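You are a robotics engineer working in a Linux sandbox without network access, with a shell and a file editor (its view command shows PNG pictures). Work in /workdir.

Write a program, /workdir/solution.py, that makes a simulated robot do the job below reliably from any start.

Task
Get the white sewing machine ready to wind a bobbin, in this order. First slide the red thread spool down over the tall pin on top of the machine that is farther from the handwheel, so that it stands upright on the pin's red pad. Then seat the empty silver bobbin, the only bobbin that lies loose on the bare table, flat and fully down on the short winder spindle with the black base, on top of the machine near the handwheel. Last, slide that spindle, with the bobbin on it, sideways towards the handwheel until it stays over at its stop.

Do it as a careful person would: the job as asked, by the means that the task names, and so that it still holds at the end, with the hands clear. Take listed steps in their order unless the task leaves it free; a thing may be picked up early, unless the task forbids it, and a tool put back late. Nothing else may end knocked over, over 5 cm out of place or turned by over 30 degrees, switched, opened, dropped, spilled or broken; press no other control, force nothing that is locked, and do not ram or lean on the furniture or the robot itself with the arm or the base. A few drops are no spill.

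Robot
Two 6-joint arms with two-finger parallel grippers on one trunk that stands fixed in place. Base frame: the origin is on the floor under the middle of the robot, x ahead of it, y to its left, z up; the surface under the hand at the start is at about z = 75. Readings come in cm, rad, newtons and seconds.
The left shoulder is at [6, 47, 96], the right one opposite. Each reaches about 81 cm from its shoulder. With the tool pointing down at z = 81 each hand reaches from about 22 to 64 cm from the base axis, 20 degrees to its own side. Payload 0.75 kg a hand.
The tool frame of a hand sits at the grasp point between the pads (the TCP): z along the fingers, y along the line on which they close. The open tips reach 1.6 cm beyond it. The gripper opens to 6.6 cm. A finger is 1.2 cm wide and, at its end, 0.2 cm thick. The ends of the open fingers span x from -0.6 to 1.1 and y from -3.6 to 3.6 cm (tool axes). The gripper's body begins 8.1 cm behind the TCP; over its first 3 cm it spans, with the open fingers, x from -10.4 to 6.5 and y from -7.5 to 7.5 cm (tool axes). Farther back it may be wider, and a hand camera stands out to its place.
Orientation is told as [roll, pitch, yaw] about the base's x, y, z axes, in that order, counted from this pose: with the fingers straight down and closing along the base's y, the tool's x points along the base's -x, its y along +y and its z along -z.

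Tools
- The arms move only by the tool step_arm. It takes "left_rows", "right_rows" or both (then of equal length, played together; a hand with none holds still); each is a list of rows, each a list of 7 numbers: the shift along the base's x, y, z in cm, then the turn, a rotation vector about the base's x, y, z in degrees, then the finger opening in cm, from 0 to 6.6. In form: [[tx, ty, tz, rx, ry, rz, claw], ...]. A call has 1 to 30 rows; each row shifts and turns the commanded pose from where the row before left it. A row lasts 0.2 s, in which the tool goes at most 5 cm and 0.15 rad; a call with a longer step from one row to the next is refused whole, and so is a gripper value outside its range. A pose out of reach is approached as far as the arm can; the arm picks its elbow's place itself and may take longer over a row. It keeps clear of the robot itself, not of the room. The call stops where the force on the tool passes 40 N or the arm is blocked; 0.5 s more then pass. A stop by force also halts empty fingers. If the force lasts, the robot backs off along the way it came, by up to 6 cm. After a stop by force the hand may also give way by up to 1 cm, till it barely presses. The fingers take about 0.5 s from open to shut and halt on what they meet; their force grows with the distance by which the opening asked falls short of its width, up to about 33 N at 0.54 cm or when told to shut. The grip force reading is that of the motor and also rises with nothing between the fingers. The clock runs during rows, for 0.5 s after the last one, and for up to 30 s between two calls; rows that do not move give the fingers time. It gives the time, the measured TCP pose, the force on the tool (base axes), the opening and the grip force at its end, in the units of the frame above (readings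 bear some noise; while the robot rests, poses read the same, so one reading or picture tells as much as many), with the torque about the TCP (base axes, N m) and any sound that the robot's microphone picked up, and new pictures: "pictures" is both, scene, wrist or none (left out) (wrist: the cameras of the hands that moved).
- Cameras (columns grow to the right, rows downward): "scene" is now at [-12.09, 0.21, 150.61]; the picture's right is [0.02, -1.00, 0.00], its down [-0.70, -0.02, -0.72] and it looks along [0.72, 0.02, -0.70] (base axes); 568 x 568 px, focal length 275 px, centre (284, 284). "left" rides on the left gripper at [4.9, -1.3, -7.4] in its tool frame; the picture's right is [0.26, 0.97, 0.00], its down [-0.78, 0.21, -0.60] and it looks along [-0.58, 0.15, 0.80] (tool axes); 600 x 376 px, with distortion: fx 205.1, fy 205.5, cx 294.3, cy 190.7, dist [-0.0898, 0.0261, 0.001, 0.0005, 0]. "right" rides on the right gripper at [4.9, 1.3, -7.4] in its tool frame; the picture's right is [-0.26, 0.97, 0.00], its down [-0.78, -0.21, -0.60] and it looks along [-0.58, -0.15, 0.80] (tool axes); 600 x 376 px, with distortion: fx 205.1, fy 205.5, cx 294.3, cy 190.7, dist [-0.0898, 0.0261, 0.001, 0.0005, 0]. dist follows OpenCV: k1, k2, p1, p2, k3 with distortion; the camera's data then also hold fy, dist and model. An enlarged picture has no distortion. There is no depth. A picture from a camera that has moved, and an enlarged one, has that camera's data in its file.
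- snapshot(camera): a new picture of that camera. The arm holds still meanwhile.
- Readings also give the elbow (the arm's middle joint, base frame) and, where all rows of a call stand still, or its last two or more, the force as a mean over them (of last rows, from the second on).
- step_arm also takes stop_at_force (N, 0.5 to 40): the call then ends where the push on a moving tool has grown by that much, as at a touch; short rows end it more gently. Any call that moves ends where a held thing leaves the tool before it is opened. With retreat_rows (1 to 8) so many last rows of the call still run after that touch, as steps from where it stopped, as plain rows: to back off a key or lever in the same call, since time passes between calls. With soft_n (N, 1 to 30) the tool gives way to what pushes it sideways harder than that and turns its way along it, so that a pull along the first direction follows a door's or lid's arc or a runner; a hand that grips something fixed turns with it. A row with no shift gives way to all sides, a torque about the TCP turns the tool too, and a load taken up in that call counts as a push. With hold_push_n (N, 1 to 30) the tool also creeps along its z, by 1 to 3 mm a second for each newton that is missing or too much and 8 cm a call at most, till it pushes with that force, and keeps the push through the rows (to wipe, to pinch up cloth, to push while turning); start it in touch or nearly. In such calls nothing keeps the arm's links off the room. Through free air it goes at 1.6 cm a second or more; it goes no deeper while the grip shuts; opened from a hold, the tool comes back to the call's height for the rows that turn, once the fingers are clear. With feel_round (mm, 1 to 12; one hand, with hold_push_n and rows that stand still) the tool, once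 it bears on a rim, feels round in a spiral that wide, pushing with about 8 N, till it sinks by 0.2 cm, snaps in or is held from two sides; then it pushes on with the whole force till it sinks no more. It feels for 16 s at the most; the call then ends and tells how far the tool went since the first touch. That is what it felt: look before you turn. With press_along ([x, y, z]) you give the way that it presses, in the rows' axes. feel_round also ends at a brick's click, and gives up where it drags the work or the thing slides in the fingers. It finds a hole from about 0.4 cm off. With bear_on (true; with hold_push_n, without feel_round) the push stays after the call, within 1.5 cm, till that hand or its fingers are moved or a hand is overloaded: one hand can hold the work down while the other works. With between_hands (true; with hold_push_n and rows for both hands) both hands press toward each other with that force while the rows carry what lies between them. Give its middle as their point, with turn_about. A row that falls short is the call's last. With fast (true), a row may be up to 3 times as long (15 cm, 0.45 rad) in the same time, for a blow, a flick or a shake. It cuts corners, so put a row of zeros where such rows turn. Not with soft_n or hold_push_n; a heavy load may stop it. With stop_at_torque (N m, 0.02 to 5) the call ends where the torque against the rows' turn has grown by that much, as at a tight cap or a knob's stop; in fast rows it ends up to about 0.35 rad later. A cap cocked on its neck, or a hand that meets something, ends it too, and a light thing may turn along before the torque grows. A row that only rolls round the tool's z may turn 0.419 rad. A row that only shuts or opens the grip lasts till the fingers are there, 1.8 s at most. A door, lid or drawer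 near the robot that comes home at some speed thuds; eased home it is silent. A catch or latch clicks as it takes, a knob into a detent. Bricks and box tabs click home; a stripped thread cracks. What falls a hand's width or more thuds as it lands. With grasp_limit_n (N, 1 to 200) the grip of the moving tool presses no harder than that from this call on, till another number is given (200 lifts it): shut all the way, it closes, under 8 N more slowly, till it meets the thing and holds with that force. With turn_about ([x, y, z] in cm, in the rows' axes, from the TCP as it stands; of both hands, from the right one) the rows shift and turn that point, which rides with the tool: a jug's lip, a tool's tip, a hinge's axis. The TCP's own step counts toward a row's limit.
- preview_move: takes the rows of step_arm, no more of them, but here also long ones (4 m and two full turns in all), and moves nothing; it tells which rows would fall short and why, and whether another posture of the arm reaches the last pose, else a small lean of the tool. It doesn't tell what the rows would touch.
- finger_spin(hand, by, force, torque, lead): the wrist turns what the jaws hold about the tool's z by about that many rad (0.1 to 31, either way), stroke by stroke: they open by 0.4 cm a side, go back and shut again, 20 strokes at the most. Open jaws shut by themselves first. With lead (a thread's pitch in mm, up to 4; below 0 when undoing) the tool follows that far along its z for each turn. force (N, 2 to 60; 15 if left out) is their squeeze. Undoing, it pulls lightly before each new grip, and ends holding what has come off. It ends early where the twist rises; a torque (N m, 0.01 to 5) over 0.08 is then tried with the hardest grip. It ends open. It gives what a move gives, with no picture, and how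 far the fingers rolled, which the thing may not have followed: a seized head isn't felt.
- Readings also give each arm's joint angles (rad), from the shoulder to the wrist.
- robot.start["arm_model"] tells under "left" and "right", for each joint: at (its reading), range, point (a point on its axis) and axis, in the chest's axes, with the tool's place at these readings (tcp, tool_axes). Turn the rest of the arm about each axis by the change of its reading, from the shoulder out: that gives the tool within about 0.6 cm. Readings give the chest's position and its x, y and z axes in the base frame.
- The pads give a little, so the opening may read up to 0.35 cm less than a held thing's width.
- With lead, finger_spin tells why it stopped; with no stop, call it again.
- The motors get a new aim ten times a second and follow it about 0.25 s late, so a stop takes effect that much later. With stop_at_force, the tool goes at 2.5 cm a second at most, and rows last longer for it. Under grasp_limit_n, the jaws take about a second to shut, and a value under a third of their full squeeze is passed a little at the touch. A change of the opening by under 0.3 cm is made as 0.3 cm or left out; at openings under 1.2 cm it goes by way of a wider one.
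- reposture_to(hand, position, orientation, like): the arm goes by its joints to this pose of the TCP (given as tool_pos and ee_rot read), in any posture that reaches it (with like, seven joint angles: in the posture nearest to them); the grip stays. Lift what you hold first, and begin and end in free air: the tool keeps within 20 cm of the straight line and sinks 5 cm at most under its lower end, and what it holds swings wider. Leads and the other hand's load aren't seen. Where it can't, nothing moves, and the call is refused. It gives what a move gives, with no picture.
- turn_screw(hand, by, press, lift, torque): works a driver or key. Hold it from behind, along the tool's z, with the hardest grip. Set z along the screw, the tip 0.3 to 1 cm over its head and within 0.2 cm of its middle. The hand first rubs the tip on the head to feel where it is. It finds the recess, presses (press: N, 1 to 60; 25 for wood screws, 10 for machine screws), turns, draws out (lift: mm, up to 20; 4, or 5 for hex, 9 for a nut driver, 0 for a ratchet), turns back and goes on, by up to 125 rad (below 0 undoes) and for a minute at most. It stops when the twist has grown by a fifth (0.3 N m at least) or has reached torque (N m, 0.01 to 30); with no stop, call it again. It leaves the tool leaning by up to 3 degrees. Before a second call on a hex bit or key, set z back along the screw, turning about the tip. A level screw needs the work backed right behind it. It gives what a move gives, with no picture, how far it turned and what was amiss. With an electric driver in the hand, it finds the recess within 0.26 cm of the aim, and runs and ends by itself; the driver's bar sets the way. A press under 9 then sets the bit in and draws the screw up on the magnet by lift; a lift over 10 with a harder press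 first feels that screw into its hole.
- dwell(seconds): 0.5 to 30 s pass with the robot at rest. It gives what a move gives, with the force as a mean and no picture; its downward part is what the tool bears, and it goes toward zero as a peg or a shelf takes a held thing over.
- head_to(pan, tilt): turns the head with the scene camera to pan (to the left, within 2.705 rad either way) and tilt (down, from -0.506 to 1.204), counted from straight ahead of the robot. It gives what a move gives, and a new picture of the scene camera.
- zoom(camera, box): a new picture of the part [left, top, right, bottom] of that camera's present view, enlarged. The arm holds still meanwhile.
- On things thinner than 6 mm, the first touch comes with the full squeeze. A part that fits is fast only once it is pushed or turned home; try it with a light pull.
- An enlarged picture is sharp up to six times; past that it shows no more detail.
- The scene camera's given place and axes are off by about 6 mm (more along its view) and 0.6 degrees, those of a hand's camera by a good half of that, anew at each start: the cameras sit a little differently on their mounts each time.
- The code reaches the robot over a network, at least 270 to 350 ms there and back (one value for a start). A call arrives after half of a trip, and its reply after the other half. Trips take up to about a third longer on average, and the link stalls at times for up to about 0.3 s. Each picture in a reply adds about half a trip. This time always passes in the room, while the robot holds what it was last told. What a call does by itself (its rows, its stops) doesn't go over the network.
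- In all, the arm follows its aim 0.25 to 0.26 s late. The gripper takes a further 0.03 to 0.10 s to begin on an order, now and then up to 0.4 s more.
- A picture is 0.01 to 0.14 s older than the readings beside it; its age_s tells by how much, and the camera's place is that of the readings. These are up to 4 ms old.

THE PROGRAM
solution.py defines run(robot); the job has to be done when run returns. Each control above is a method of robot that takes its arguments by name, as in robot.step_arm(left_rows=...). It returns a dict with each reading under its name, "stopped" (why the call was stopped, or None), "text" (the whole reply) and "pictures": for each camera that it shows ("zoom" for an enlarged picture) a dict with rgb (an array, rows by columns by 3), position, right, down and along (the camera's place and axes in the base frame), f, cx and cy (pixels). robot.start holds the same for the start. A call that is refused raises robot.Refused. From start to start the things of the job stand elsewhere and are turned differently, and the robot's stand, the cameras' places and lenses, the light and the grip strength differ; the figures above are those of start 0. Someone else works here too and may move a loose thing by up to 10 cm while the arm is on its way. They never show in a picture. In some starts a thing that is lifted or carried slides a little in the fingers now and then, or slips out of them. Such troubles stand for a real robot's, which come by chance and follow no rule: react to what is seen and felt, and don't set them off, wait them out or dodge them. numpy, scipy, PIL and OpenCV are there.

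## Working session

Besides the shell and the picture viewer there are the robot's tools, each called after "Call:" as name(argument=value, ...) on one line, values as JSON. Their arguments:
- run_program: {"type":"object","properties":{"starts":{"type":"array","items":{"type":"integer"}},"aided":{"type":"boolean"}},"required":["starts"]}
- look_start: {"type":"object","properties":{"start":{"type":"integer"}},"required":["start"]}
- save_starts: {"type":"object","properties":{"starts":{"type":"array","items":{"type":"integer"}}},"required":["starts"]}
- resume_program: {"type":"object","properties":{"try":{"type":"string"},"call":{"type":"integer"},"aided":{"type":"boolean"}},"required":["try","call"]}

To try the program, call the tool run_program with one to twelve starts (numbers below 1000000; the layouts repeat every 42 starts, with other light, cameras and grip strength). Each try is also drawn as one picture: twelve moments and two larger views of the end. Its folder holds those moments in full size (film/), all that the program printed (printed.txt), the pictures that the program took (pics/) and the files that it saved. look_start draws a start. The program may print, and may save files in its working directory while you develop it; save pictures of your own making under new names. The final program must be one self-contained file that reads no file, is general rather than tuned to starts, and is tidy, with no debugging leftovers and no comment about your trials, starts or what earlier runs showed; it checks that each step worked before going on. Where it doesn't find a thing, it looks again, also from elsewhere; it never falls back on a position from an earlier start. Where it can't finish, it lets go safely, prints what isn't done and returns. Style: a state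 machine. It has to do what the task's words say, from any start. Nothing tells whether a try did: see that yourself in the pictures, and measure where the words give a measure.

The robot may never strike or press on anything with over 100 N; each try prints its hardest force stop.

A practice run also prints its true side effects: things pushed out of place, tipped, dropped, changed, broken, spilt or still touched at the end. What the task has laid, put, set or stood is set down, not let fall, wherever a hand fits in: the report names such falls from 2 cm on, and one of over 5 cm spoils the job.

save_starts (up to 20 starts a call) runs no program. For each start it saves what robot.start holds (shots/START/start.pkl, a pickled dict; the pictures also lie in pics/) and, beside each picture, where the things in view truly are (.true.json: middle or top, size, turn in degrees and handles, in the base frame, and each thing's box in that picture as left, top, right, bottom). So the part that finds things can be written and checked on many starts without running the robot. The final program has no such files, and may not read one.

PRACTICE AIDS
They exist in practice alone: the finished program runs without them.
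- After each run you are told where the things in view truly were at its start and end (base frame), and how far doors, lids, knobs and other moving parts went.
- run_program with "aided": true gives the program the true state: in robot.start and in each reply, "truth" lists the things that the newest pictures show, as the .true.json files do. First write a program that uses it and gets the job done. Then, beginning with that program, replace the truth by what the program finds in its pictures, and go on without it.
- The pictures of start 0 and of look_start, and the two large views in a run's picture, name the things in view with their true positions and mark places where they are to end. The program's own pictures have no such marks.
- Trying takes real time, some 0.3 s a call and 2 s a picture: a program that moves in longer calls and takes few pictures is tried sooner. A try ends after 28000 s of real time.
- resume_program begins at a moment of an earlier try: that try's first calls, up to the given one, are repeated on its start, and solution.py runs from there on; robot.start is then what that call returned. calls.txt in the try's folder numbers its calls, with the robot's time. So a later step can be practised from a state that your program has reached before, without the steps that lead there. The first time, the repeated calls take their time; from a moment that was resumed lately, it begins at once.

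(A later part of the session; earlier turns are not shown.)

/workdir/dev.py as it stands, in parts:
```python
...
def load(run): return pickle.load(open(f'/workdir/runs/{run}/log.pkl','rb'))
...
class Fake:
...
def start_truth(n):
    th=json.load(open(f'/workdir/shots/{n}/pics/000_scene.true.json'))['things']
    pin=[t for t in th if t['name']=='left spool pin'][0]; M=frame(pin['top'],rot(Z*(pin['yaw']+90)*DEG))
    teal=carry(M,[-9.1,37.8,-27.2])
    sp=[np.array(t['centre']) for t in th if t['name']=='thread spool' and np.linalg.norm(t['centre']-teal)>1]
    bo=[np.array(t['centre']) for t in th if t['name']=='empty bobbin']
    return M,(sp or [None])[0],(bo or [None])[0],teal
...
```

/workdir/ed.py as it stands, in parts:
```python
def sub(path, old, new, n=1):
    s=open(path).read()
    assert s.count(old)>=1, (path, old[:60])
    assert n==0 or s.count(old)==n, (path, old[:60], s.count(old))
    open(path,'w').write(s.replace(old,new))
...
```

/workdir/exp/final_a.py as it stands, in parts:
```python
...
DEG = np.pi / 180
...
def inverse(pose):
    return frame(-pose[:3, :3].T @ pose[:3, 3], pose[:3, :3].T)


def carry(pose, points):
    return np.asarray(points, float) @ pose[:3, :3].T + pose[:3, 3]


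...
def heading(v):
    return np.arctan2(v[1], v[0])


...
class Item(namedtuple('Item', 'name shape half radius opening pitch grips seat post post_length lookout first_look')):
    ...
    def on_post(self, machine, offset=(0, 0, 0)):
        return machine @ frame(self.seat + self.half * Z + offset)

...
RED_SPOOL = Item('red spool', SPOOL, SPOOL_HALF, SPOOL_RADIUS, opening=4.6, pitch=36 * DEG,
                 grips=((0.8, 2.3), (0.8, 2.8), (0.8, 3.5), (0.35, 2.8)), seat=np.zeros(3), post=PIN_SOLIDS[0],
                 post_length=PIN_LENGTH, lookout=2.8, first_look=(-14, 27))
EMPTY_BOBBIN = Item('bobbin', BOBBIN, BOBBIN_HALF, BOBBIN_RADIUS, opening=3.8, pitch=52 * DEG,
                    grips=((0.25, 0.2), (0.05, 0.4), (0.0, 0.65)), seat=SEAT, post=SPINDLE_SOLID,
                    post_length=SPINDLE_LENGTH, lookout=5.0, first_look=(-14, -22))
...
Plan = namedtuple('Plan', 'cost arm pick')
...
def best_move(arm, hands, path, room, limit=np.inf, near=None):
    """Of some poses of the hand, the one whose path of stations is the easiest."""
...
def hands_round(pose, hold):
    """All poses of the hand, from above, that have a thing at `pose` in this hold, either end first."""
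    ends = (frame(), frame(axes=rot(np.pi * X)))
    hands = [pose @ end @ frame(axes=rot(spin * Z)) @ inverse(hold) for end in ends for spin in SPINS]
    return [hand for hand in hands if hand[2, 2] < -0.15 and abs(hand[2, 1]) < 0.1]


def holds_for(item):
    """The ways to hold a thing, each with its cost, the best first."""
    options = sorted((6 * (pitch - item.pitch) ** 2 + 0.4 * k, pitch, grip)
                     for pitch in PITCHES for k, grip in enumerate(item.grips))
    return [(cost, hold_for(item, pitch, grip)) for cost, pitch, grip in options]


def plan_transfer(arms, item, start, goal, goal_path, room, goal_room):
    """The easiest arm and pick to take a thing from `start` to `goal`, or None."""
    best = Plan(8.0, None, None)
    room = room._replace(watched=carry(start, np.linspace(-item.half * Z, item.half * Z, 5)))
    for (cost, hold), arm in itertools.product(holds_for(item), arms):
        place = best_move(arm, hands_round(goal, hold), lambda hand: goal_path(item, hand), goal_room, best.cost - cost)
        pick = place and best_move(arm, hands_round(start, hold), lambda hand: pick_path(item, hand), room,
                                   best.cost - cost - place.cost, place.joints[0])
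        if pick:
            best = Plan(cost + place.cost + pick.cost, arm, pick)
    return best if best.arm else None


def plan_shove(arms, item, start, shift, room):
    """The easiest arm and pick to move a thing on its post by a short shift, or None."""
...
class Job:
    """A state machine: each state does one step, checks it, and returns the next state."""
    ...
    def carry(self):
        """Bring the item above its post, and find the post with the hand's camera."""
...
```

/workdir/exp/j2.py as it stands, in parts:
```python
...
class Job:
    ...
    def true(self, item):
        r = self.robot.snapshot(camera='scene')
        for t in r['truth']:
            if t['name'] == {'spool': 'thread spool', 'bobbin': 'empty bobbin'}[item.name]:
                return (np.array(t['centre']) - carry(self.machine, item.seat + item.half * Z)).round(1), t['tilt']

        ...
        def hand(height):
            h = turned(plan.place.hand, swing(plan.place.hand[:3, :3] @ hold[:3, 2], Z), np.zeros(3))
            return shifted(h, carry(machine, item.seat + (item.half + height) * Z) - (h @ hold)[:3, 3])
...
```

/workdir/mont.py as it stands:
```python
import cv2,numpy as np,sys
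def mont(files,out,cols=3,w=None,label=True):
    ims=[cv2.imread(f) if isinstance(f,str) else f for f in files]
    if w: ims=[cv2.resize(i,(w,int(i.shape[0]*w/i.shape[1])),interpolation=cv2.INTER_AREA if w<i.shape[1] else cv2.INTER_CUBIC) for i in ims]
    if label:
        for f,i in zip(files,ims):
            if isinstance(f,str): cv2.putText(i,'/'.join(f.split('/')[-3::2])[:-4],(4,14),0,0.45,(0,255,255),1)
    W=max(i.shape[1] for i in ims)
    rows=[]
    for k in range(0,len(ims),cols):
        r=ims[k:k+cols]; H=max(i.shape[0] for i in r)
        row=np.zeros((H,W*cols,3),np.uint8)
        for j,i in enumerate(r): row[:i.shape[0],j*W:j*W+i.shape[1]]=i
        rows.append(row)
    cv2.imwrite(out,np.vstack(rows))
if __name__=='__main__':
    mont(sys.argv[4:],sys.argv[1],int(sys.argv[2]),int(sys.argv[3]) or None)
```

View /workdir/view/a.png

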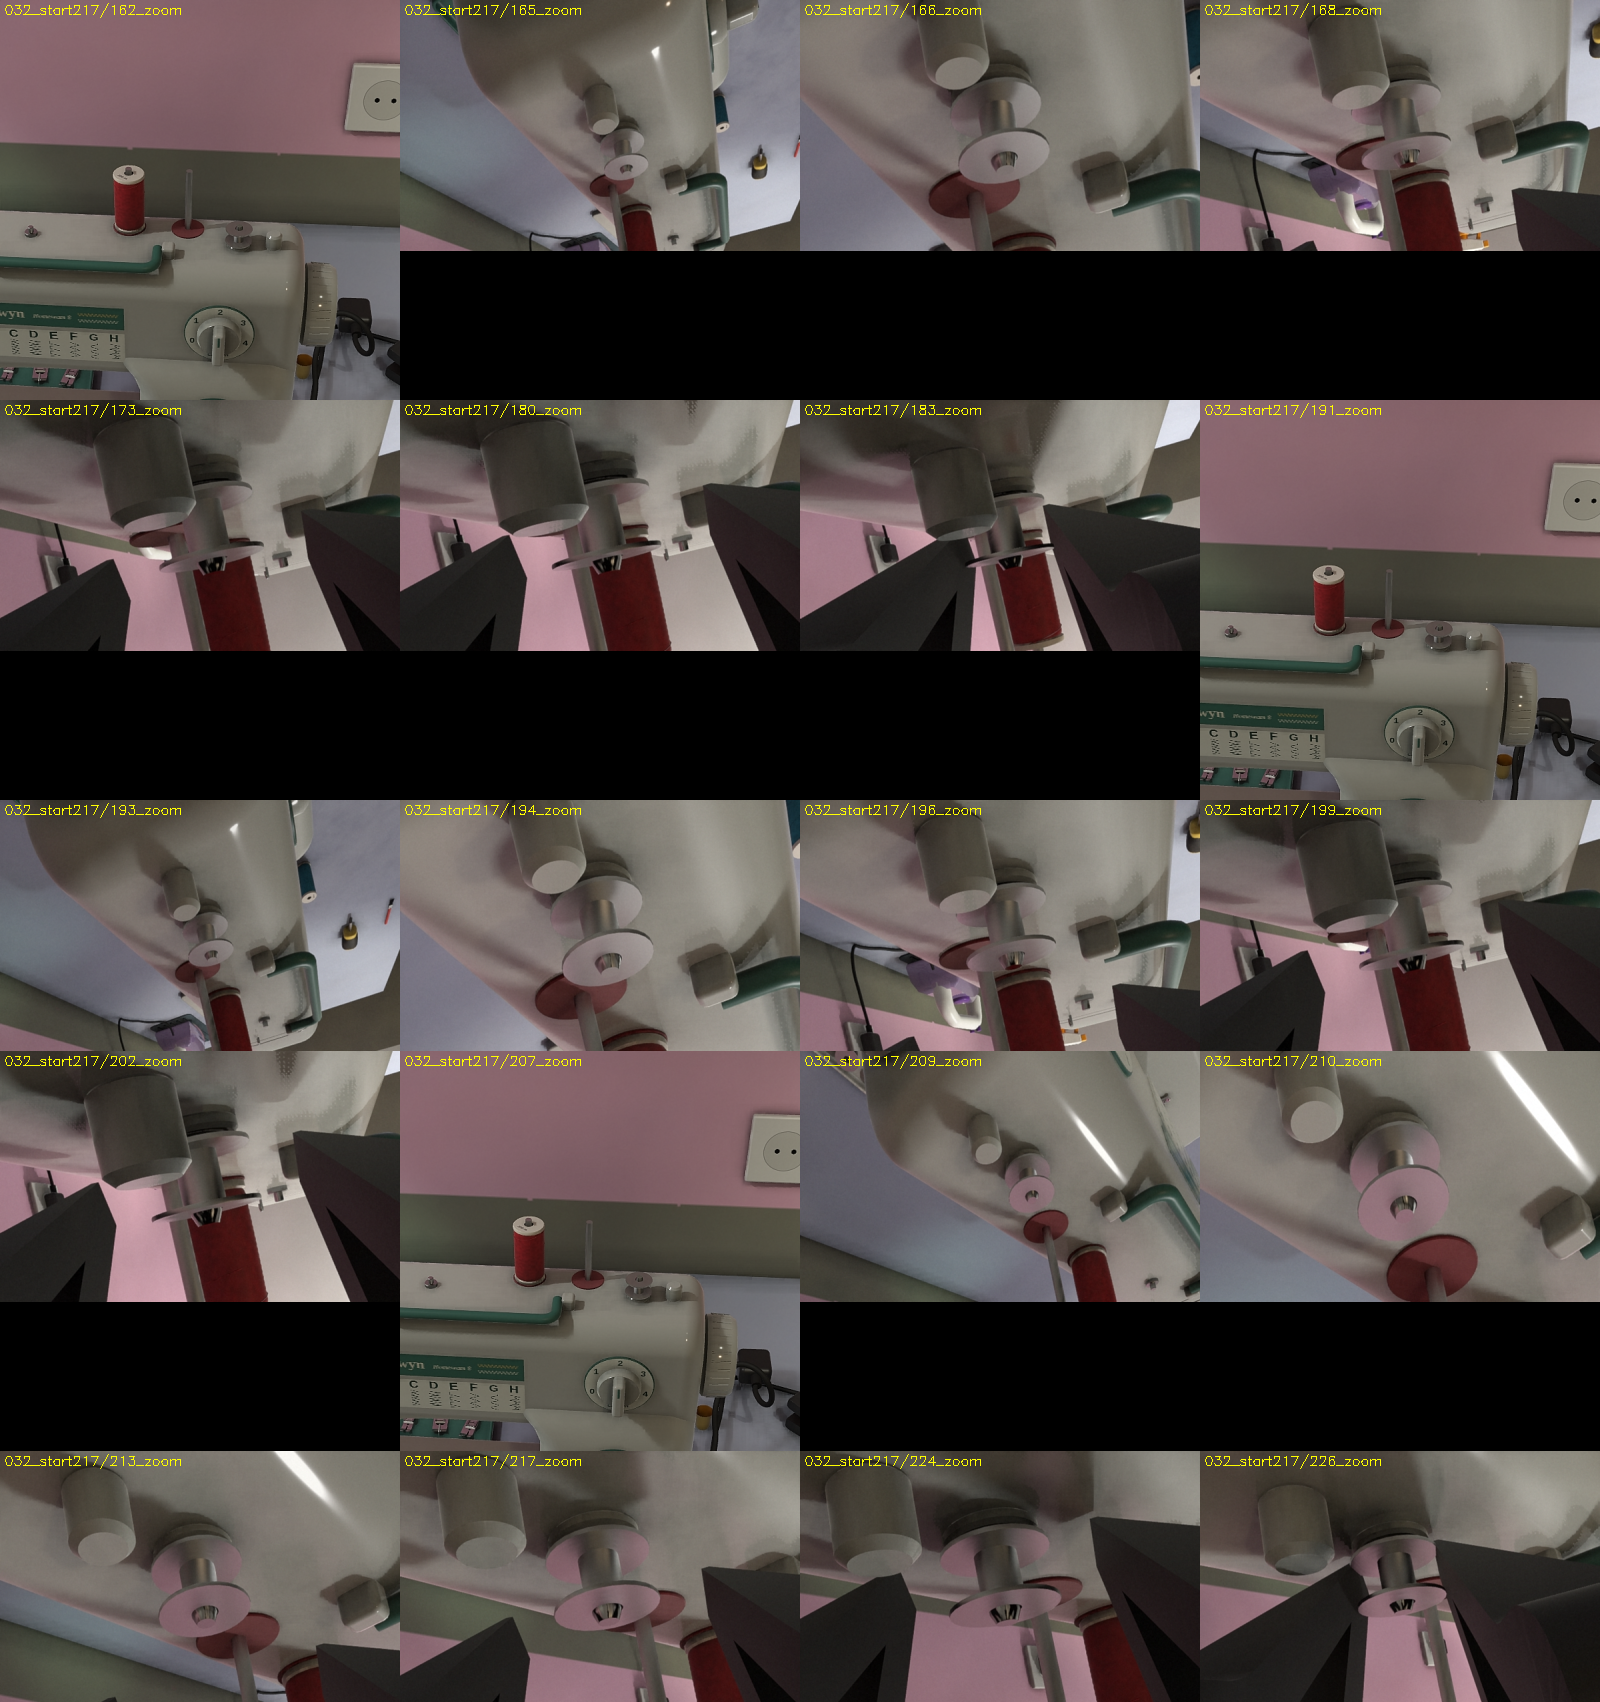

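```bash
cd /workdir; cat exp/k1.py; cat t4.py; cat t22.py
```

```text
# experiment: blind head / forced drops, by start position
def _mode(job):
    return int(abs(job.head.robot.start['pictures']['scene']['position'][0]) * 100) % 3
_hl = Job.head_look
def _head_look(s, spots):
    if s.item not in s.handled: return iter(())
    return _hl(s, spots)
Job.head_look = _head_look
_DROPPED = set()
_travel = Job.travel
def _tr(s, arm, joints):
    if arm.is_holding() and s.item not in _DROPPED:
        _DROPPED.add(s.item); m = (_mode(s) + (s.item is EMPTY_BOBBIN)) % 3
        if m == 1:
            a, b = arm.hand_at(arm.joints), arm.hand_at(joints)
            arm.glide(shifted(arm.pose, 12 * Z), 2)
        if m == 2:
            _travel(s, arm, joints)
        arm.set_claw(4); arm.set_claw(0); print('   dropped', s.item.name, m, arm.place.round(0))
        raise Setback('dropped')
    return _travel(s, arm, joints)
Job.travel = _tr
from dev import *
import time
from multiprocessing import Pool
def one(n):
    st=pickle.load(open(f'shots/{n}/start.pkl','rb')); job=Job(Fake(st))
    M,sp,bo,teal=start_truth(n); out=f'{n:2d}'; job.machine=M; job.neighbours=[RED_SPOOL.body(frame(teal))]
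    az=lambda h:heading(M[:3,:3].T@h[:3,2])/DEG
    for item,p in ((RED_SPOOL,sp),(EMPTY_BOBBIN,bo)):
        if item is EMPTY_BOBBIN: job.mounted[RED_SPOOL]=np.zeros(3)
        if p is None: out+=' unseen'; continue
        t=time.time(); pose=frame([*p[:2],75+item.half])
        P=plan_transfer(job.arms,item,pose,item.on_post(M),place_path,job.room(),job.room(item))
        if P is None: out+=f' | {item.name} NONE {p[:2]} {time.time()-t:.1f}s'; continue
        hold=inverse(P.pick.hand)@pose
        pl=best_move(P.arm,hands_round(item.on_post(M),hold),lambda h:place_path(item,h),job.room(item),near=P.pick.joints[-1])
        out+=f' | {P.arm.side[0]} c{P.cost:.1f} p{np.arcsin(-P.pick.hand[2,2])/DEG:.0f} h{P.pick.hand[2,3]-75:.1f} pick{heading(P.pick.hand[:3,2])/DEG:4.0f} ({P.pick.cost:.1f}) put{az(pl.hand):4.0f} el{pl.joints[:,2].min():.2f} w{pl.joints[2,4]:.1f}'
    t=time.time(); item=EMPTY_BOBBIN
    P=plan_shove(job.arms,item,item.on_post(M),-0.8*M[:3,1],job.room(item))
    out+=' | slide NONE' if P is None else f' | {P.arm.side[0]} c{P.cost:.1f} p{np.arcsin(-P.pick.hand[2,2])/DEG:.0f} h{P.pick.hand[2,3]-104.9:.1f} {az(P.pick.hand):4.0f} el{P.pick.joints[:,2].min():.2f}'
    return out
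with Pool(2) as p: print('\n'.join(p.map(one,range(42))))
from dev import *
import time
from multiprocessing import Pool
def one(a):
    n,name,y=a
    st=pickle.load(open(f'shots/{n}/start.pkl','rb')); job=Job(Fake(st))
    M,sp,bo,teal=start_truth(n); out=f'{n} {name} y{y:4d}'; job.machine=M; job.neighbours=[RED_SPOOL.body(frame(teal))]
    item=job.item=RED_SPOOL if name=='sp' else EMPTY_BOBBIN
    if name=='bo': job.mounted[RED_SPOOL]=np.zeros(3)
    job.bare_spots=lambda:carry(M,[[-18,0,-29.6],[-18,-10,-29.6],[-18,10,-29.6]])
    for x in (17,18.5,20,21.5,23,25):
        job.pose=frame([x,y,75+item.half]); job.relay=None; t=time.time()
        P=job.plan_mounting(job.pose) or job.plan_relay()
        out+=f' | {x}: '+('NONE' if P is None else f'{"R" if job.relay is not None else ""}{P.arm.side[0]} c{P.cost:.1f} p{np.arcsin(-P.pick.hand[2,2])/DEG:.0f} a{heading(P.pick.hand[:3,1])/DEG-90:.0f}')+f' {time.time()-t:.0f}s'
    return out
with Pool(2) as p: print('\n'.join(p.map(one,[(1,'bo',-30),(1,'bo',-22),(1,'bo',-12),(2,'bo',-3),(1,'sp',14),(1,'sp',24),(1,'sp',34),(2,'sp',44)],1)))
```

```bash
cd /workdir && for r in runs/02[5-9]_* runs/030_* runs/032_*; do grep -H -E "^(survey|inspect|find|approach|grasp|carry|thread|lower|slide|set_down|release|recover):" $r/printed.txt | sed 's#runs/##; s#/printed.txt##' | cut -c1-120; done
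```

```text
025_start2:grasp: the bobbin isn't where it was
025_start7:grasp: the red spool isn't where it was
025_start7:approach: the left arm was held up: left hand out of reach, approached as far as the arm can
025_start7:thread: the red spool missed its post
025_start7:approach: the left arm was held up: left hand out of reach, approached as far as the arm can
026_start3:grasp: the red spool isn't where it was
026_start4:grasp: the red spool isn't where it was
026_start4:find: the red spool is nowhere to be seen
026_start4:grasp: the red spool can't be made out in the hand
026_start4:carry: the right arm was held up: right hand out of reach, approached as far as the arm can
026_start4:carry: the machine's top can't be made out
026_start4:carry: the machine's top can't be made out
026_start4:carry: the machine's top can't be made out
026_start4:carry: the machine's top can't be made out
026_start4:set_down: the right arm was held up: right hand out of reach, approached as far as the arm can
026_start4:inspect: the right arm was held up: right hand out of reach, approached as far as the arm can
026_start4:inspect: the right arm was held up: right hand out of reach, approached as far as the arm can
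026_start4:inspect: the right arm was held up: right hand out of reach, approached as far as the arm can
026_start4:approach: the right arm was held up: right hand out of reach, approached as far as the arm can
026_start4:thread: the red spool has shifted in the hand
026_start4:thread: the machine's top can't be made out
026_start4:thread: the machine's top can't be made out
026_start4:thread: the machine's top can't be made out
026_start4:thread: the machine's top can't be made out
026_start4:thread: the machine's top can't be made out
026_start4:thread: the red spool has shifted in the hand
026_start4:thread: the machine's top can't be made out
026_start4:thread: the machine's top can't be made out
026_start4:thread: the machine's top can't be made out
026_start4:thread: the machine's top can't be made out
026_start5:thread: the machine's top can't be made out
026_start5:thread: the machine's top can't be made out
026_start8:thread: the machine's top can't be made out
026_start8:thread: the machine's top can't be made out
026_start8:thread: the machine's top can't be made out
026_start8:thread: the machine's top can't be made out
026_start8:thread: the machine's top can't be made out
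026_start8:thread: the machine's top can't be made out
026_start8:set_down: the left arm was held up: stopped in row 4 (left hand): the force on the tool passed its limit at 4
026_start8:set_down: the left arm was held up: stopped in row 5 (left hand): the force on the tool passed its limit at 4
026_start8:set_down: the red spool can't be set down there
026_start8:thread: the machine's top can't be made out
026_start8:thread: the machine's top can't be made out
026_start8:thread: the machine's top can't be made out
026_start8:thread: the machine's top can't be made out
026_start8:thread: the machine's top can't be made out
026_start8:thread: the machine's top can't be made out
026_start8:set_down: the left arm was held up: left hand out of reach, approached as far as the arm can
026_start8:inspect: the left arm was held up: left hand out of reach, approached as far as the arm can
026_start8:thread: the machine's top can't be made out
026_start8:thread: the machine's top can't be made out
026_start8:thread: the machine's top can't be made out
026_start8:thread: the machine's top can't be made out
026_start8:thread: the machine's top can't be made out
026_start8:thread: the machine's top can't be made out
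026_start8:thread: the machine's top can't be made out
027_start24:thread: the red spool missed its post
027_start24:carry: the bobbin has shifted in the hand
027_start26:grasp: the left arm was held up: left hand out of reach, approached as far as the arm can
027_start36:grasp: the bobbin isn't where it was
027_start39:grasp: the bobbin isn't where it was
027_start39:thread: the bobbin has shifted in the hand
028_start102:grasp: the bobbin isn't where it was
028_start103:carry: the red spool has shifted in the hand
028_start104:grasp: the red spool isn't where it was
028_start104:grasp: the red spool isn't where it was
028_start104:find: the red spool is nowhere to be seen
028_start114:carry: the right arm was held up: stopped in row 17 (right hand): the held thing left the tool; the command
029_start1:grasp: the bobbin isn't where it was
029_start1:grasp: the bobbin isn't where it was
029_start1:grasp: the bobbin isn't where it was
029_start1:grasp: the bobbin isn't where it was
029_start1:grasp: the bobbin isn't where it was
029_start1:grasp: the bobbin isn't where it was
029_start1:grasp: the bobbin isn't where it was
029_start1:grasp: the bobbin isn't where it was
029_start1:grasp: the bobbin isn't where it was
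029_start1:grasp: the bobbin isn't where it was
029_start1:grasp: the bobbin isn't where it was
029_start1:grasp: the bobbin isn't where it was
029_start1:grasp: the bobbin isn't where it was
029_start1:grasp: the bobbin isn't where it was
029_start1:grasp: the bobbin isn't where it was
029_start1:grasp: the bobbin isn't where it was
029_start1:grasp: the bobbin isn't where it was
029_start1:grasp: the bobbin isn't where it was
029_start1:grasp: the bobbin isn't where it was
029_start1:grasp: the bobbin isn't where it was
029_start1:carry: the right arm was held up: stopped in row 8 (right hand): the force on the tool passed its limit at 40
029_start1:carry: the bobbin can't be made out in the hand
029_start1:carry: the bobbin can't be made out in the hand
029_start1:carry: the bobbin can't be made out in the hand
029_start1:carry: the bobbin can't be made out in the hand
029_start1:carry: the bobbin can't be made out in the hand
029_start1:set_down: the bobbin can't be made out in the hand
029_start1:set_down: the bobbin can't be made out in the hand
029_start1:set_down: the bobbin can't be made out in the hand
029_start1:set_down: the bobbin can't be made out in the hand
029_start1:set_down: the bobbin can't be made out in the hand
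029_start1:set_down: the bobbin can't be made out in the hand
029_start1:set_down: the bobbin can't be made out in the hand
029_start1:set_down: the bobbin can't be made out in the hand
029_start1:set_down: the bobbin can't be made out in the hand
029_start1:set_down: the bobbin can't be made out in the hand
029_start1:set_down: the bobbin can't be made out in the hand
029_start1:set_down: the bobbin can't be made out in the hand
029_start10:grasp: the bobbin isn't where it was
029_start11:grasp: the red spool isn't where it was
029_start11:grasp: the bobbin isn't where it was
029_start13:grasp: the red spool isn't where it was
029_start13:grasp: the red spool isn't where it was
029_start2:grasp: the red spool isn't where it was
029_start2:grasp: the red spool isn't where it was
029_start3:grasp: the red spool isn't where it was
029_start3:grasp: the red spool isn't where it was
029_start3:find: the red spool is nowhere to be seen
029_start3:grasp: the bobbin isn't where it was
029_start9:carry: the bobbin has shifted in the hand
030_start19:carry: the red spool has shifted in the hand
030_start19:carry: no free way for the right arm
030_start19:carry: no free way for the right arm
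030_start19:carry: no free way for the right arm
030_start19:carry: no free way for the right arm
030_start19:carry: no free way for the right arm
030_start19:carry: no free way for the right arm
030_start2:carry: no free way for the left arm
030_start2:carry: no free way for the left arm
030_start2:carry: no free way for the left arm
030_start2:carry: no free way for the left arm
030_start2:carry: no free way for the left arm
030_start2:carry: no free way for the right arm
030_start2:carry: no free way for the right arm
030_start2:carry: no free way for the right arm
030_start2:carry: no free way for the right arm
030_start2:carry: no free way for the right arm
030_start2:thread: the bobbin has shifted in the hand
030_start2:grasp: the bobbin isn't where it was
030_start29:grasp: the bobbin isn't where it was
030_start33:grasp: the bobbin isn't where it was
030_start35:thread: the red spool missed its post
032_start210:carry: the bobbin has shifted in the hand
032_start212:grasp: the red spool isn't where it was
032_start216:grasp: the bobbin isn't where it was
032_start217:grasp: the bobbin can't be made out in the hand
032_start217:grasp: the bobbin isn't where it was
```

```bash
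cd /workdir && cat ed.py dev.py t21.py; python3 t22.py
```

```text
def sub(path, old, new, n=1):
    s=open(path).read()
    assert s.count(old)>=1, (path, old[:60])
    assert n==0 or s.count(old)==n, (path, old[:60], s.count(old))
    open(path,'w').write(s.replace(old,new))
def between(path, a, b, new):
    s=open(path).read(); i=s.index(a); j=s.index(b,i)
    open(path,'w').write(s[:i]+new+s[j:])
G='src/10_geometry.py'; R='src/40_robot.py'; P='src/50_planning.py'; J='src/60_job.py'; V='src/20_vision.py'; S='src/30_shapes.py'; F='src/55_search.py'
"""dev helpers: load production parts, draw overlays"""
import glob,pickle,sys
from mont import mont
for _f in sorted(glob.glob('/workdir/src/[0-8]*.py')): exec(compile(open(_f).read(),_f,'exec'),globals())
np.set_printoptions(precision=3,suppress=True,linewidth=160)
def overlay(view,items,scale=1,crop=None,gain=1.5,text=''):
    im=np.clip(view.rgb[:,:,::-1]*gain,0,255).astype(np.uint8)
    o=np.zeros(2)
    if crop is not None:
        c=np.array(crop).astype(int); im=im[max(c[1],0):c[3],max(c[0],0):c[2]]; o=np.maximum(c[:2],0)
    im=cv2.resize(im,None,fx=scale,fy=scale,interpolation=cv2.INTER_CUBIC)
    for shape,pose,col in items:
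        line,px,n=view.trace(shape,pose)
        for p in px: cv2.circle(im,tuple((((p-o+.5)*scale-.5)*16).astype(int).tolist()),16,col,-1,cv2.LINE_AA,4)
    if text: cv2.putText(im,text,(4,14),0,0.45,(0,255,255),1)
    return im
def load(run): return pickle.load(open(f'/workdir/runs/{run}/log.pkl','rb'))
import json
class Fake:
    class Refused(Exception): pass
    def __init__(s,start): s.start=start
def start_truth(n):
    th=json.load(open(f'/workdir/shots/{n}/pics/000_scene.true.json'))['things']
    pin=[t for t in th if t['name']=='left spool pin'][0]; M=frame(pin['top'],rot(Z*(pin['yaw']+90)*DEG))
    teal=carry(M,[-9.1,37.8,-27.2])
    sp=[np.array(t['centre']) for t in th if t['name']=='thread spool' and np.linalg.norm(t['centre']-teal)>1]
    bo=[np.array(t['centre']) for t in th if t['name']=='empty bobbin']
    return M,(sp or [None])[0],(bo or [None])[0],teal
def sheet(run,sel=None,cols=4,w=450,out='/workdir/view/a.png',least=0.0,every=False):
    V=load(run)['views']; ims=[]
    for i,v in enumerate(V):
        if sel is not None and i not in sel: continue
        im=np.clip(v['picture']['rgb'][:,:,::-1]*1.5,0,255).astype(np.uint8).copy()
        F=[f for f in v['fits'] if f['quality']>=least]
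        if F and not every: F=[max(F,key=lambda f:f['quality'])]
        for f in F:
            for p in f['pixels']: cv2.circle(im,tuple((p*16).astype(int).tolist()),20,(0,255,0),-1,cv2.LINE_AA,4)
        cv2.putText(im,f"{i} c{v['call']} "+' '.join(f"{f['quality']:.2f}" for f in F[:5]),(4,20),0,0.7,(0,255,255),2)
        ims.append(im)
    mont(ims,out,cols,w)
def scatter(panels,out='/workdir/view/a.png',cols=3,w=460,h=360):
    """panels: list of (title, [(x,y),...])"""
    C=[(200,0,0),(0,150,0),(0,0,220),(0,140,220),(160,0,160),(120,120,0),(0,0,0)]; ims=[]
    for title,ser in panels:
        im=np.full((h,w,3),255,np.uint8); xs=np.concatenate([s[0] for s in ser]); ys=np.concatenate([s[1] for s in ser])
        x0,x1,y0,y1=xs.min(),xs.max()+1e-9,ys.min(),ys.max()+1e-9
        P=lambda x,y:(int(30+(x-x0)/(x1-x0)*(w-50)),int(h-25-(y-y0)/(y1-y0)*(h-55)))
        cv2.line(im,P(x0,0),P(x1,0),(200,200,200)); cv2.line(im,P(0,y0),P(0,y1),(200,200,200))
        for k,(x,y) in enumerate(ser):
            for a,b in zip(x,y): cv2.circle(im,P(a,b),2,C[k%7],-1)
        cv2.putText(im,f'{title} x {x0:.2f}..{x1:.2f} y {y0:.2f}..{y1:.2f}',(5,16),0,0.5,(0,0,0),1); ims.append(im)
    mont(ims,out,cols,w)
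import sys
from dev import *
# views RUN:call ... with best fit
cols=int(sys.argv[1]); ims=[]
for a in sys.argv[2:]:
    run,call=a.split(':'); V=load(run)['views']
    for i,v in enumerate(V):
        if v['call']!=int(call): continue
        im=np.clip(255*(v['picture']['rgb'][:,:,::-1]/255.)**0.6,0,255).astype(np.uint8).copy()
        if v['fits']:
            f=max(v['fits'],key=lambda f:f['quality'])
            for p in f['pixels'][::2]: cv2.circle(im,tuple((p*16).astype(int).tolist()),16,(0,255,0),-1,cv2.LINE_AA,4)
            print(a,round(f['quality'],2),{str(k):round(float(x),2) for k,x in f['support'].items()})
        cv2.putText(im,a,(4,20),0,0.7,(0,255,255),2)
        ims.append(im)
mont(ims,'/workdir/view/a.png',cols,1400//cols)
1 bo y -30 | 17: NONE 19s | 18.5: NONE 20s | 20: r c1.8 p52 a-180 1s | 21.5: r c1.0 p52 a-200 1s | 23: r c0.9 p52 a-210 1s | 25: r c0.8 p52 a-210 1s
1 bo y -22 | 17: NONE 19s | 18.5: NONE 21s | 20: r c1.7 p60 a-180 1s | 21.5: r c0.8 p52 a-200 1s | 23: r c0.8 p52 a-210 1s | 25: r c0.8 p52 a-220 1s
1 bo y -12 | 17: NONE 21s | 18.5: NONE 21s | 20: r c6.2 p70 a-180 3s | 21.5: r c3.2 p70 a-180 2s | 23: r c4.5 p36 a-240 3s | 25: r c4.5 p60 a-250 3s
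2 bo y  -3 | 17: NONE 15s | 18.5: NONE 16s | 20: NONE 15s | 21.5: r c4.8 p36 a-230 3s | 23: r c3.0 p32 a-240 2s | 25: r c3.3 p46 a-250 2s
1 sp y  14 | 17: NONE 16s | 18.5: NONE 15s | 20: Rl c4.4 p60 a-180 11s | 21.5: l c2.2 p36 a-130 2s | 23: l c2.7 p36 a-120 3s | 25: r c7.0 p52 a-250 3s
1 sp y  24 | 17: NONE 15s | 18.5: NONE 14s | 20: l c2.8 p41 a-170 2s | 21.5: l c1.4 p36 a-160 1s | 23: l c1.1 p36 a-130 1s | 25: l c1.0 p36 a-120 1s
1 sp y  34 | 17: NONE 14s | 18.5: NONE 14s | 20: l c2.3 p36 a-180 2s | 21.5: l c1.5 p36 a-160 1s | 23: l c1.2 p36 a-150 1s | 25: l c1.2 p36 a-150 1s
2 sp y  44 | 17: NONE 20s | 18.5: NONE 20s | 20: NONE 20s | 21.5: l c2.3 p46 a-150 2s | 23: l c1.6 p41 a-140 1s | 25: l c1.3 p46 a-120 1s
```

```bash
cd /workdir && cat > t25.py <<'E'
from dev import *
import glob,sys
for r in sorted(glob.glob('runs/02[5-9]_*')+glob.glob('runs/030_*')+glob.glob('runs/03[3-9]_*')+glob.glob('runs/04*_*')):
    try: L=pickle.load(open(r+'/log.pkl','rb'))
    except Exception: continue
    n=int(r.split('start')[1])%42
    M,sp,bo,teal=start_truth(n)
    out=''
    for k,(name,kw,rep) in enumerate(L['log']):
        if name=='step_arm':
            for side in ('left','right'):
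                rows=kw.get(side+'_rows')
                if rows and rows[-1][6]==0 and len(rows)==3 and rep[side+'_tool_pos'][2]<82 and rep[side+'_finger_gap']>1:
                    p=np.array(rep[side+'_tool_pos']); it=sp if rep[side+'_finger_gap']>2.12 else bo
                    if it is not None and np.linalg.norm((p-it)[:2])>3: out+=f' {"sp" if it is sp else "bo"} {np.round(it[:2])}->{p[:2].round()} m{np.round(carry(inverse(M),p)[:2])}'
    if out: print(r[5:],out)
E
python3 t25.py
```

```text
025_start2  bo [ 32. -15.]->[33. 44.] m[-12.  36.] bo [ 32. -15.]->[ 28. -17.] m[-17. -25.]
025_start7  bo [ 37. -10.]->[31. 33.] m[-24.  25.]
026_start0  bo [ 27. -24.]->[31. 19.] m[-14.  21.]
026_start1  bo [ 26. -22.]->[35. 30.] m[-10.  32.]
026_start3  bo [ 39. -26.]->[38. 32.] m[-7. 34.]
026_start4  bo [ 35. -32.]->[26. 17.] m[-24.  24.] bo [ 35. -32.]->[27. 18.] m[-23.  25.]
026_start8  sp [30. 34.]->[29.  3.] m[-21.   5.] bo [ 31. -21.]->[29.  3.] m[-21.   4.] sp [30. 34.]->[30.  2.] m[-20.   4.]
027_start26  bo [ 40. -31.]->[27. 28.] m[-23.  35.]
027_start36  bo [ 33. -13.]->[ 27. -19.] m[-18. -27.]
027_start39  bo [ 52. -11.]->[36. 35.] m[-24.  22.] bo [ 52. -11.]->[ 56. -16.] m[ -5. -29.] bo [ 52. -11.]->[40. 17.] m[-20.   4.]
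027_start4  bo [ 35. -32.]->[25. 17.] m[-25.  24.]
028_start101  bo [ 32. -26.]->[26. 21.] m[-19.  23.]
028_start102  bo [ 37. -28.]->[ 34. -24.] m[-16. -22.]
028_start103  bo [ 33. -20.]->[37. 40.] m[-13.  36.]
028_start104  bo [ 30. -19.]->[32. 38.] m[-13.  30.]
028_start106  bo [ 34. -23.]->[30. 28.] m[-15.  30.]
028_start107  bo [ 34. -23.]->[28. 27.] m[-17.  29.]
028_start114  bo [ 43. -23.]->[ 59. -23.] m[ -1. -26.]
029_start0  bo [ 27. -24.]->[31. 19.] m[-14.  21.]
029_start1  sp [35. 30.]->[62. -8.] m[17. -6.]
029_start10  bo [ 34. -22.]->[ 32. -13.] m[-13. -11.]
029_start11  bo [ 39. -14.]->[31. 44.] m[-14.  36.] bo [ 39. -14.]->[ 33. -15.] m[-12. -23.]
029_start13  bo [30. -9.]->[37. 40.] m[-8. 32.]
029_start2  bo [ 32. -15.]->[35. 42.] m[-10.  34.]
029_start3  bo [ 39. -26.]->[ 40. -31.] m[ -5. -29.]
030_start19  bo [ 33. -20.]->[37. 40.] m[-13.  37.]
030_start2  bo [ 32. -15.]->[34. 44.] m[-11.  36.]
030_start29  bo [ 46. -11.]->[ 50. -21.] m[ -5. -29.]
030_start31  bo [31. -7.]->[31. 46.] m[-20.  32.]
030_start32  bo [38. -5.]->[34. 43.] m[-16.  30.]
030_start33  bo [ 36. -26.]->[ 30. -31.] m[-15. -29.]
```

```bash
cd /workdir && cat > t26.py <<'E'
from dev import *
from collections import defaultdict
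seen=defaultdict(list)
for n in range(42):
    M,sp,bo,teal=start_truth(n)
    for f in glob.glob(f'shots/{n}/pics/*.true.json'):
        for t in json.load(open(f))['things']:
            p=t.get('centre') or t.get('top')
            if p is None: continue
            q=carry(inverse(M),p)
            seen[t['name'],tuple(np.round(q/2).astype(int)) if t['name'] not in('thread spool','empty bobbin') else 0].append((q,t.get('size')))
for (name,k),v in sorted(seen.items(),key=lambda kv:kv[0][0]):
    if k!=0 and v[0][0][2]<-20: print(name,v[0][0].round(1),v[0][1],len(v))
for n in range(42):
    M,sp,bo,teal=start_truth(n)
    print(n,M[:2,3].round(0),round(heading(M[:3,0])/DEG),None if sp is None else carry(inverse(M),sp)[:2].round(0),None if bo is None else carry(inverse(M),bo)[:2].round(0),end=' | ')
E
python3 t26.py
```

```text
button [ -1.1 -43.7 -29.4] [2.2, 2.1, 0.4] 63
button [  1.4 -49.7 -29.4] [2.2, 2.1, 0.4] 51
extension table [ -3.1  16.3 -24.7] [16.2, 14.3, 6.2] 27
hemmer foot [ -3.6  15.7 -21.3] [1.5, 3.7, 0.5] 21
lint brush [-25.1  61.9 -29.3] [8.8, 0.9, 0.6] 81
stubby screwdriver [-17.1  61.8 -28. ] [9.5, 3.6, 3.3] 75
tailors chalk [-16.8 -53.2 -29.3] [4.5, 4.1, 0.7] 117
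0 [45. -2.] 0 [-14.  20.] [-18. -22.] | 1 [45. -2.] 0 [-10.  32.] [-19. -21.] | 2 [45.  8.] 0 [-11.  34.] [-13. -23.] | 3 [45. -2.] 0 [-9. 33.] [ -6. -24.] | 4 [50. -7.] 0 [-24.  24.] [-15. -25.] | 5 [50.  3.] 0 [-20.  32.] [-17. -22.] | 6 [45. -2.] 0 [-13.  22.] [ -9. -26.] | 7 [55.  8.] 0 [-24.  25.] [-18. -18.] | 8 [50. -2.] 0 [-20.  36.] [-19. -19.] | 9 [55.  8.] 0 [-3. 28.] [-12. -21.] | 10 [45. -2.] 0 [-22.  22.] [-11. -20.] | 11 [45.  8.] 0 [-14.  35.] [ -6. -23.] | 12 [45. -2.] 0 [-15.  30.] [-17. -27.] | 13 [45.  8.] 0 [-8. 32.] [-15. -17.] | 14 [50.  3.] 0 [-13.  33.] [-14. -18.] | 15 [50. -7.] 0 [-19.  29.] [-12. -28.] | 16 [55. 18.] 0 [-24.  25.] [-13. -23.] | 17 [45. -2.] 0 [-18.  23.] [-14. -24.] | 18 [50. -2.] 0 [-24.  23.] [-13. -26.] | 19 [50.  3.] 0 [-14.  34.] [-17. -24.] | 20 [45.  8.] 0 [-13.  31.] [-15. -27.] | 21 [ 45. -54.] -45 [-25.  31.] [ -6. -26.] | 22 [45. -2.] 0 [-14.  30.] [-12. -21.] | 23 [45. -2.] 0 [-18.  30.] [-11. -21.] | 24 [60.  3.] 0 [-17.  18.] [-20. -21.] | 25 [45. -7.] 0 [-24.  22.] [ -9. -23.] | 26 [50. -7.] 0 [-23.  34.] [-10. -24.] | 27 [50. -7.] 0 [-14.  28.] [-17. -19.] | 28 [ 52. -40.] -45 [-15.  23.] [-17. -18.] | 29 [55.  8.] 0 [-2. 34.] [ -9. -19.] | 30 [60.  3.] 0 [-14.  31.] [-17. -26.] | 31 [50. 13.] 0 [-19.  33.] [-20. -20.] | 32 [50. 13.] 0 [-16.  30.] [-12. -18.] | 33 [45. -2.] 0 [-16.  21.] [ -9. -24.] | 34 [45. -2.] 0 [-16.  20.] [-15. -28.] | 35 [50. -7.] 0 [-17.  33.] [-13. -23.] | 36 [45.  8.] 0 [-24.  23.] [-12. -21.] | 37 [50. -7.] 0 [-20.  28.] [-15. -20.] | 38 [50.  3.] 0 [-3. 36.] [-12. -26.] | 39 [60. 13.] 0 [-24.  23.] [ -8. -24.] | 40 [45.  8.] 0 [-20.  34.] [-11. -22.] | 41 [50. -7.] 0 [-13.  31.] [-18. -26.] | 
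```

```bash
cd /workdir && python3 - <<'E'
from ed import *
sub(P,'''    best = Plan(8.0, None, None)
    room = room._replace(watched=carry(start, np.linspace(-item.half * Z, item.half * Z, 5)))
''','''    best, room = Plan(8.0, None, None), watching(room, item, start)
''')
sub(P,'''    best = Plan(8.0, None, None)
    for (cost, hold), arm in itertools.product(holds_for(item), arms):
        pick = best_move(arm, hands_round(start, hold), path, room''','''    best, room = Plan(8.0, None, None), watching(room, item, start)
    for (cost, hold), arm in itertools.product(holds_for(item), arms):
        pick = best_move(arm, hands_round(start, hold), path, room''')
sub(P,'''def plan_transfer(''','''def watching(room, item, pose):
    return room._replace(watched=carry(pose, np.linspace(-item.half * Z, item.half * Z, 5)))


def plan_transfer(''')
E
cat > t4s.py <<'E'
from dev import *
from multiprocessing import Pool
def one(n):
    st=pickle.load(open(f'shots/{n}/start.pkl','rb')); job=Job(Fake(st))
    M,sp,bo,teal=start_truth(n); out=f'{n:2d} {M[:2,3].round()}'; job.machine=M
    az=lambda h:heading(M[:3,:3].T@h[:3,2])/DEG
    job.mounted[RED_SPOOL]=np.zeros(3); item=EMPTY_BOBBIN
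    for w in (False,True):
        global watching
        import dev
        dev.watching=W if w else (lambda room,item,pose:room)
        P=plan_shove(job.arms,item,item.on_post(M),-0.8*M[:3,1],job.room(item))
        out+=' | slide NONE' if P is None else f' | {P.arm.side[0]} c{P.cost:.1f} p{np.arcsin(-P.pick.hand[2,2])/DEG:.0f} h{P.pick.hand[2,3]-104.9:.1f} az{az(P.pick.hand):4.0f} el{P.pick.joints[:,2].min():.2f}'
    return out
W=watching
seen={}
for n in range(42): seen.setdefault(tuple(start_truth(n)[0][:2,3].round()),n)
with Pool(2) as p: print('\n'.join(p.map(one,seen.values())))
E
python3 t4s.py
```

```text
 0 [45. -2.] | r c0.4 p46 h2.0 az  90 el1.10 | r c0.8 p52 h2.0 az  70 el1.19
 2 [45.  8.] | r c0.7 p41 h1.9 az  90 el0.94 | r c1.0 p46 h2.0 az  70 el1.07
 4 [50. -7.] | r c0.6 p41 h1.9 az  90 el1.04 | r c0.8 p52 h2.0 az  70 el1.08
 5 [50.  3.] | r c0.8 p41 h1.9 az  80 el1.03 | r c1.0 p46 h2.0 az  70 el1.01
 7 [55.  8.] | r c1.8 p28 h1.7 az  80 el0.96 | r c1.8 p36 h1.9 az  70 el0.93
 8 [50. -2.] | r c0.7 p46 h2.0 az  80 el1.00 | r c0.9 p52 h2.0 az  70 el0.94
16 [55. 18.] | l c2.8 p36 h2.3 az -40 el1.43 | l c2.8 p36 h2.3 az -40 el1.43
21 [ 45. -54.] | r c0.4 p52 h2.0 az  90 el1.45 | r c0.6 p60 h2.0 az  80 el1.44
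24 [60.  3.] | r c2.1 p32 h1.8 az  70 el0.91 | r c2.1 p32 h1.8 az  70 el0.91
25 [45. -7.] | r c0.4 p52 h2.0 az  90 el1.05 | r c0.6 p60 h2.0 az  80 el0.96
28 [ 52. -40.] | r c0.4 p52 h2.0 az  90 el1.55 | r c0.5 p60 h2.0 az  80 el1.46
31 [50. 13.] | r c1.4 p32 h1.8 az  80 el0.96 | r c1.7 p36 h1.9 az  70 el0.98
39 [60. 13.] | l c2.8 p36 h2.3 az -40 el1.00 | l c2.8 p36 h2.3 az -40 el1.00
```

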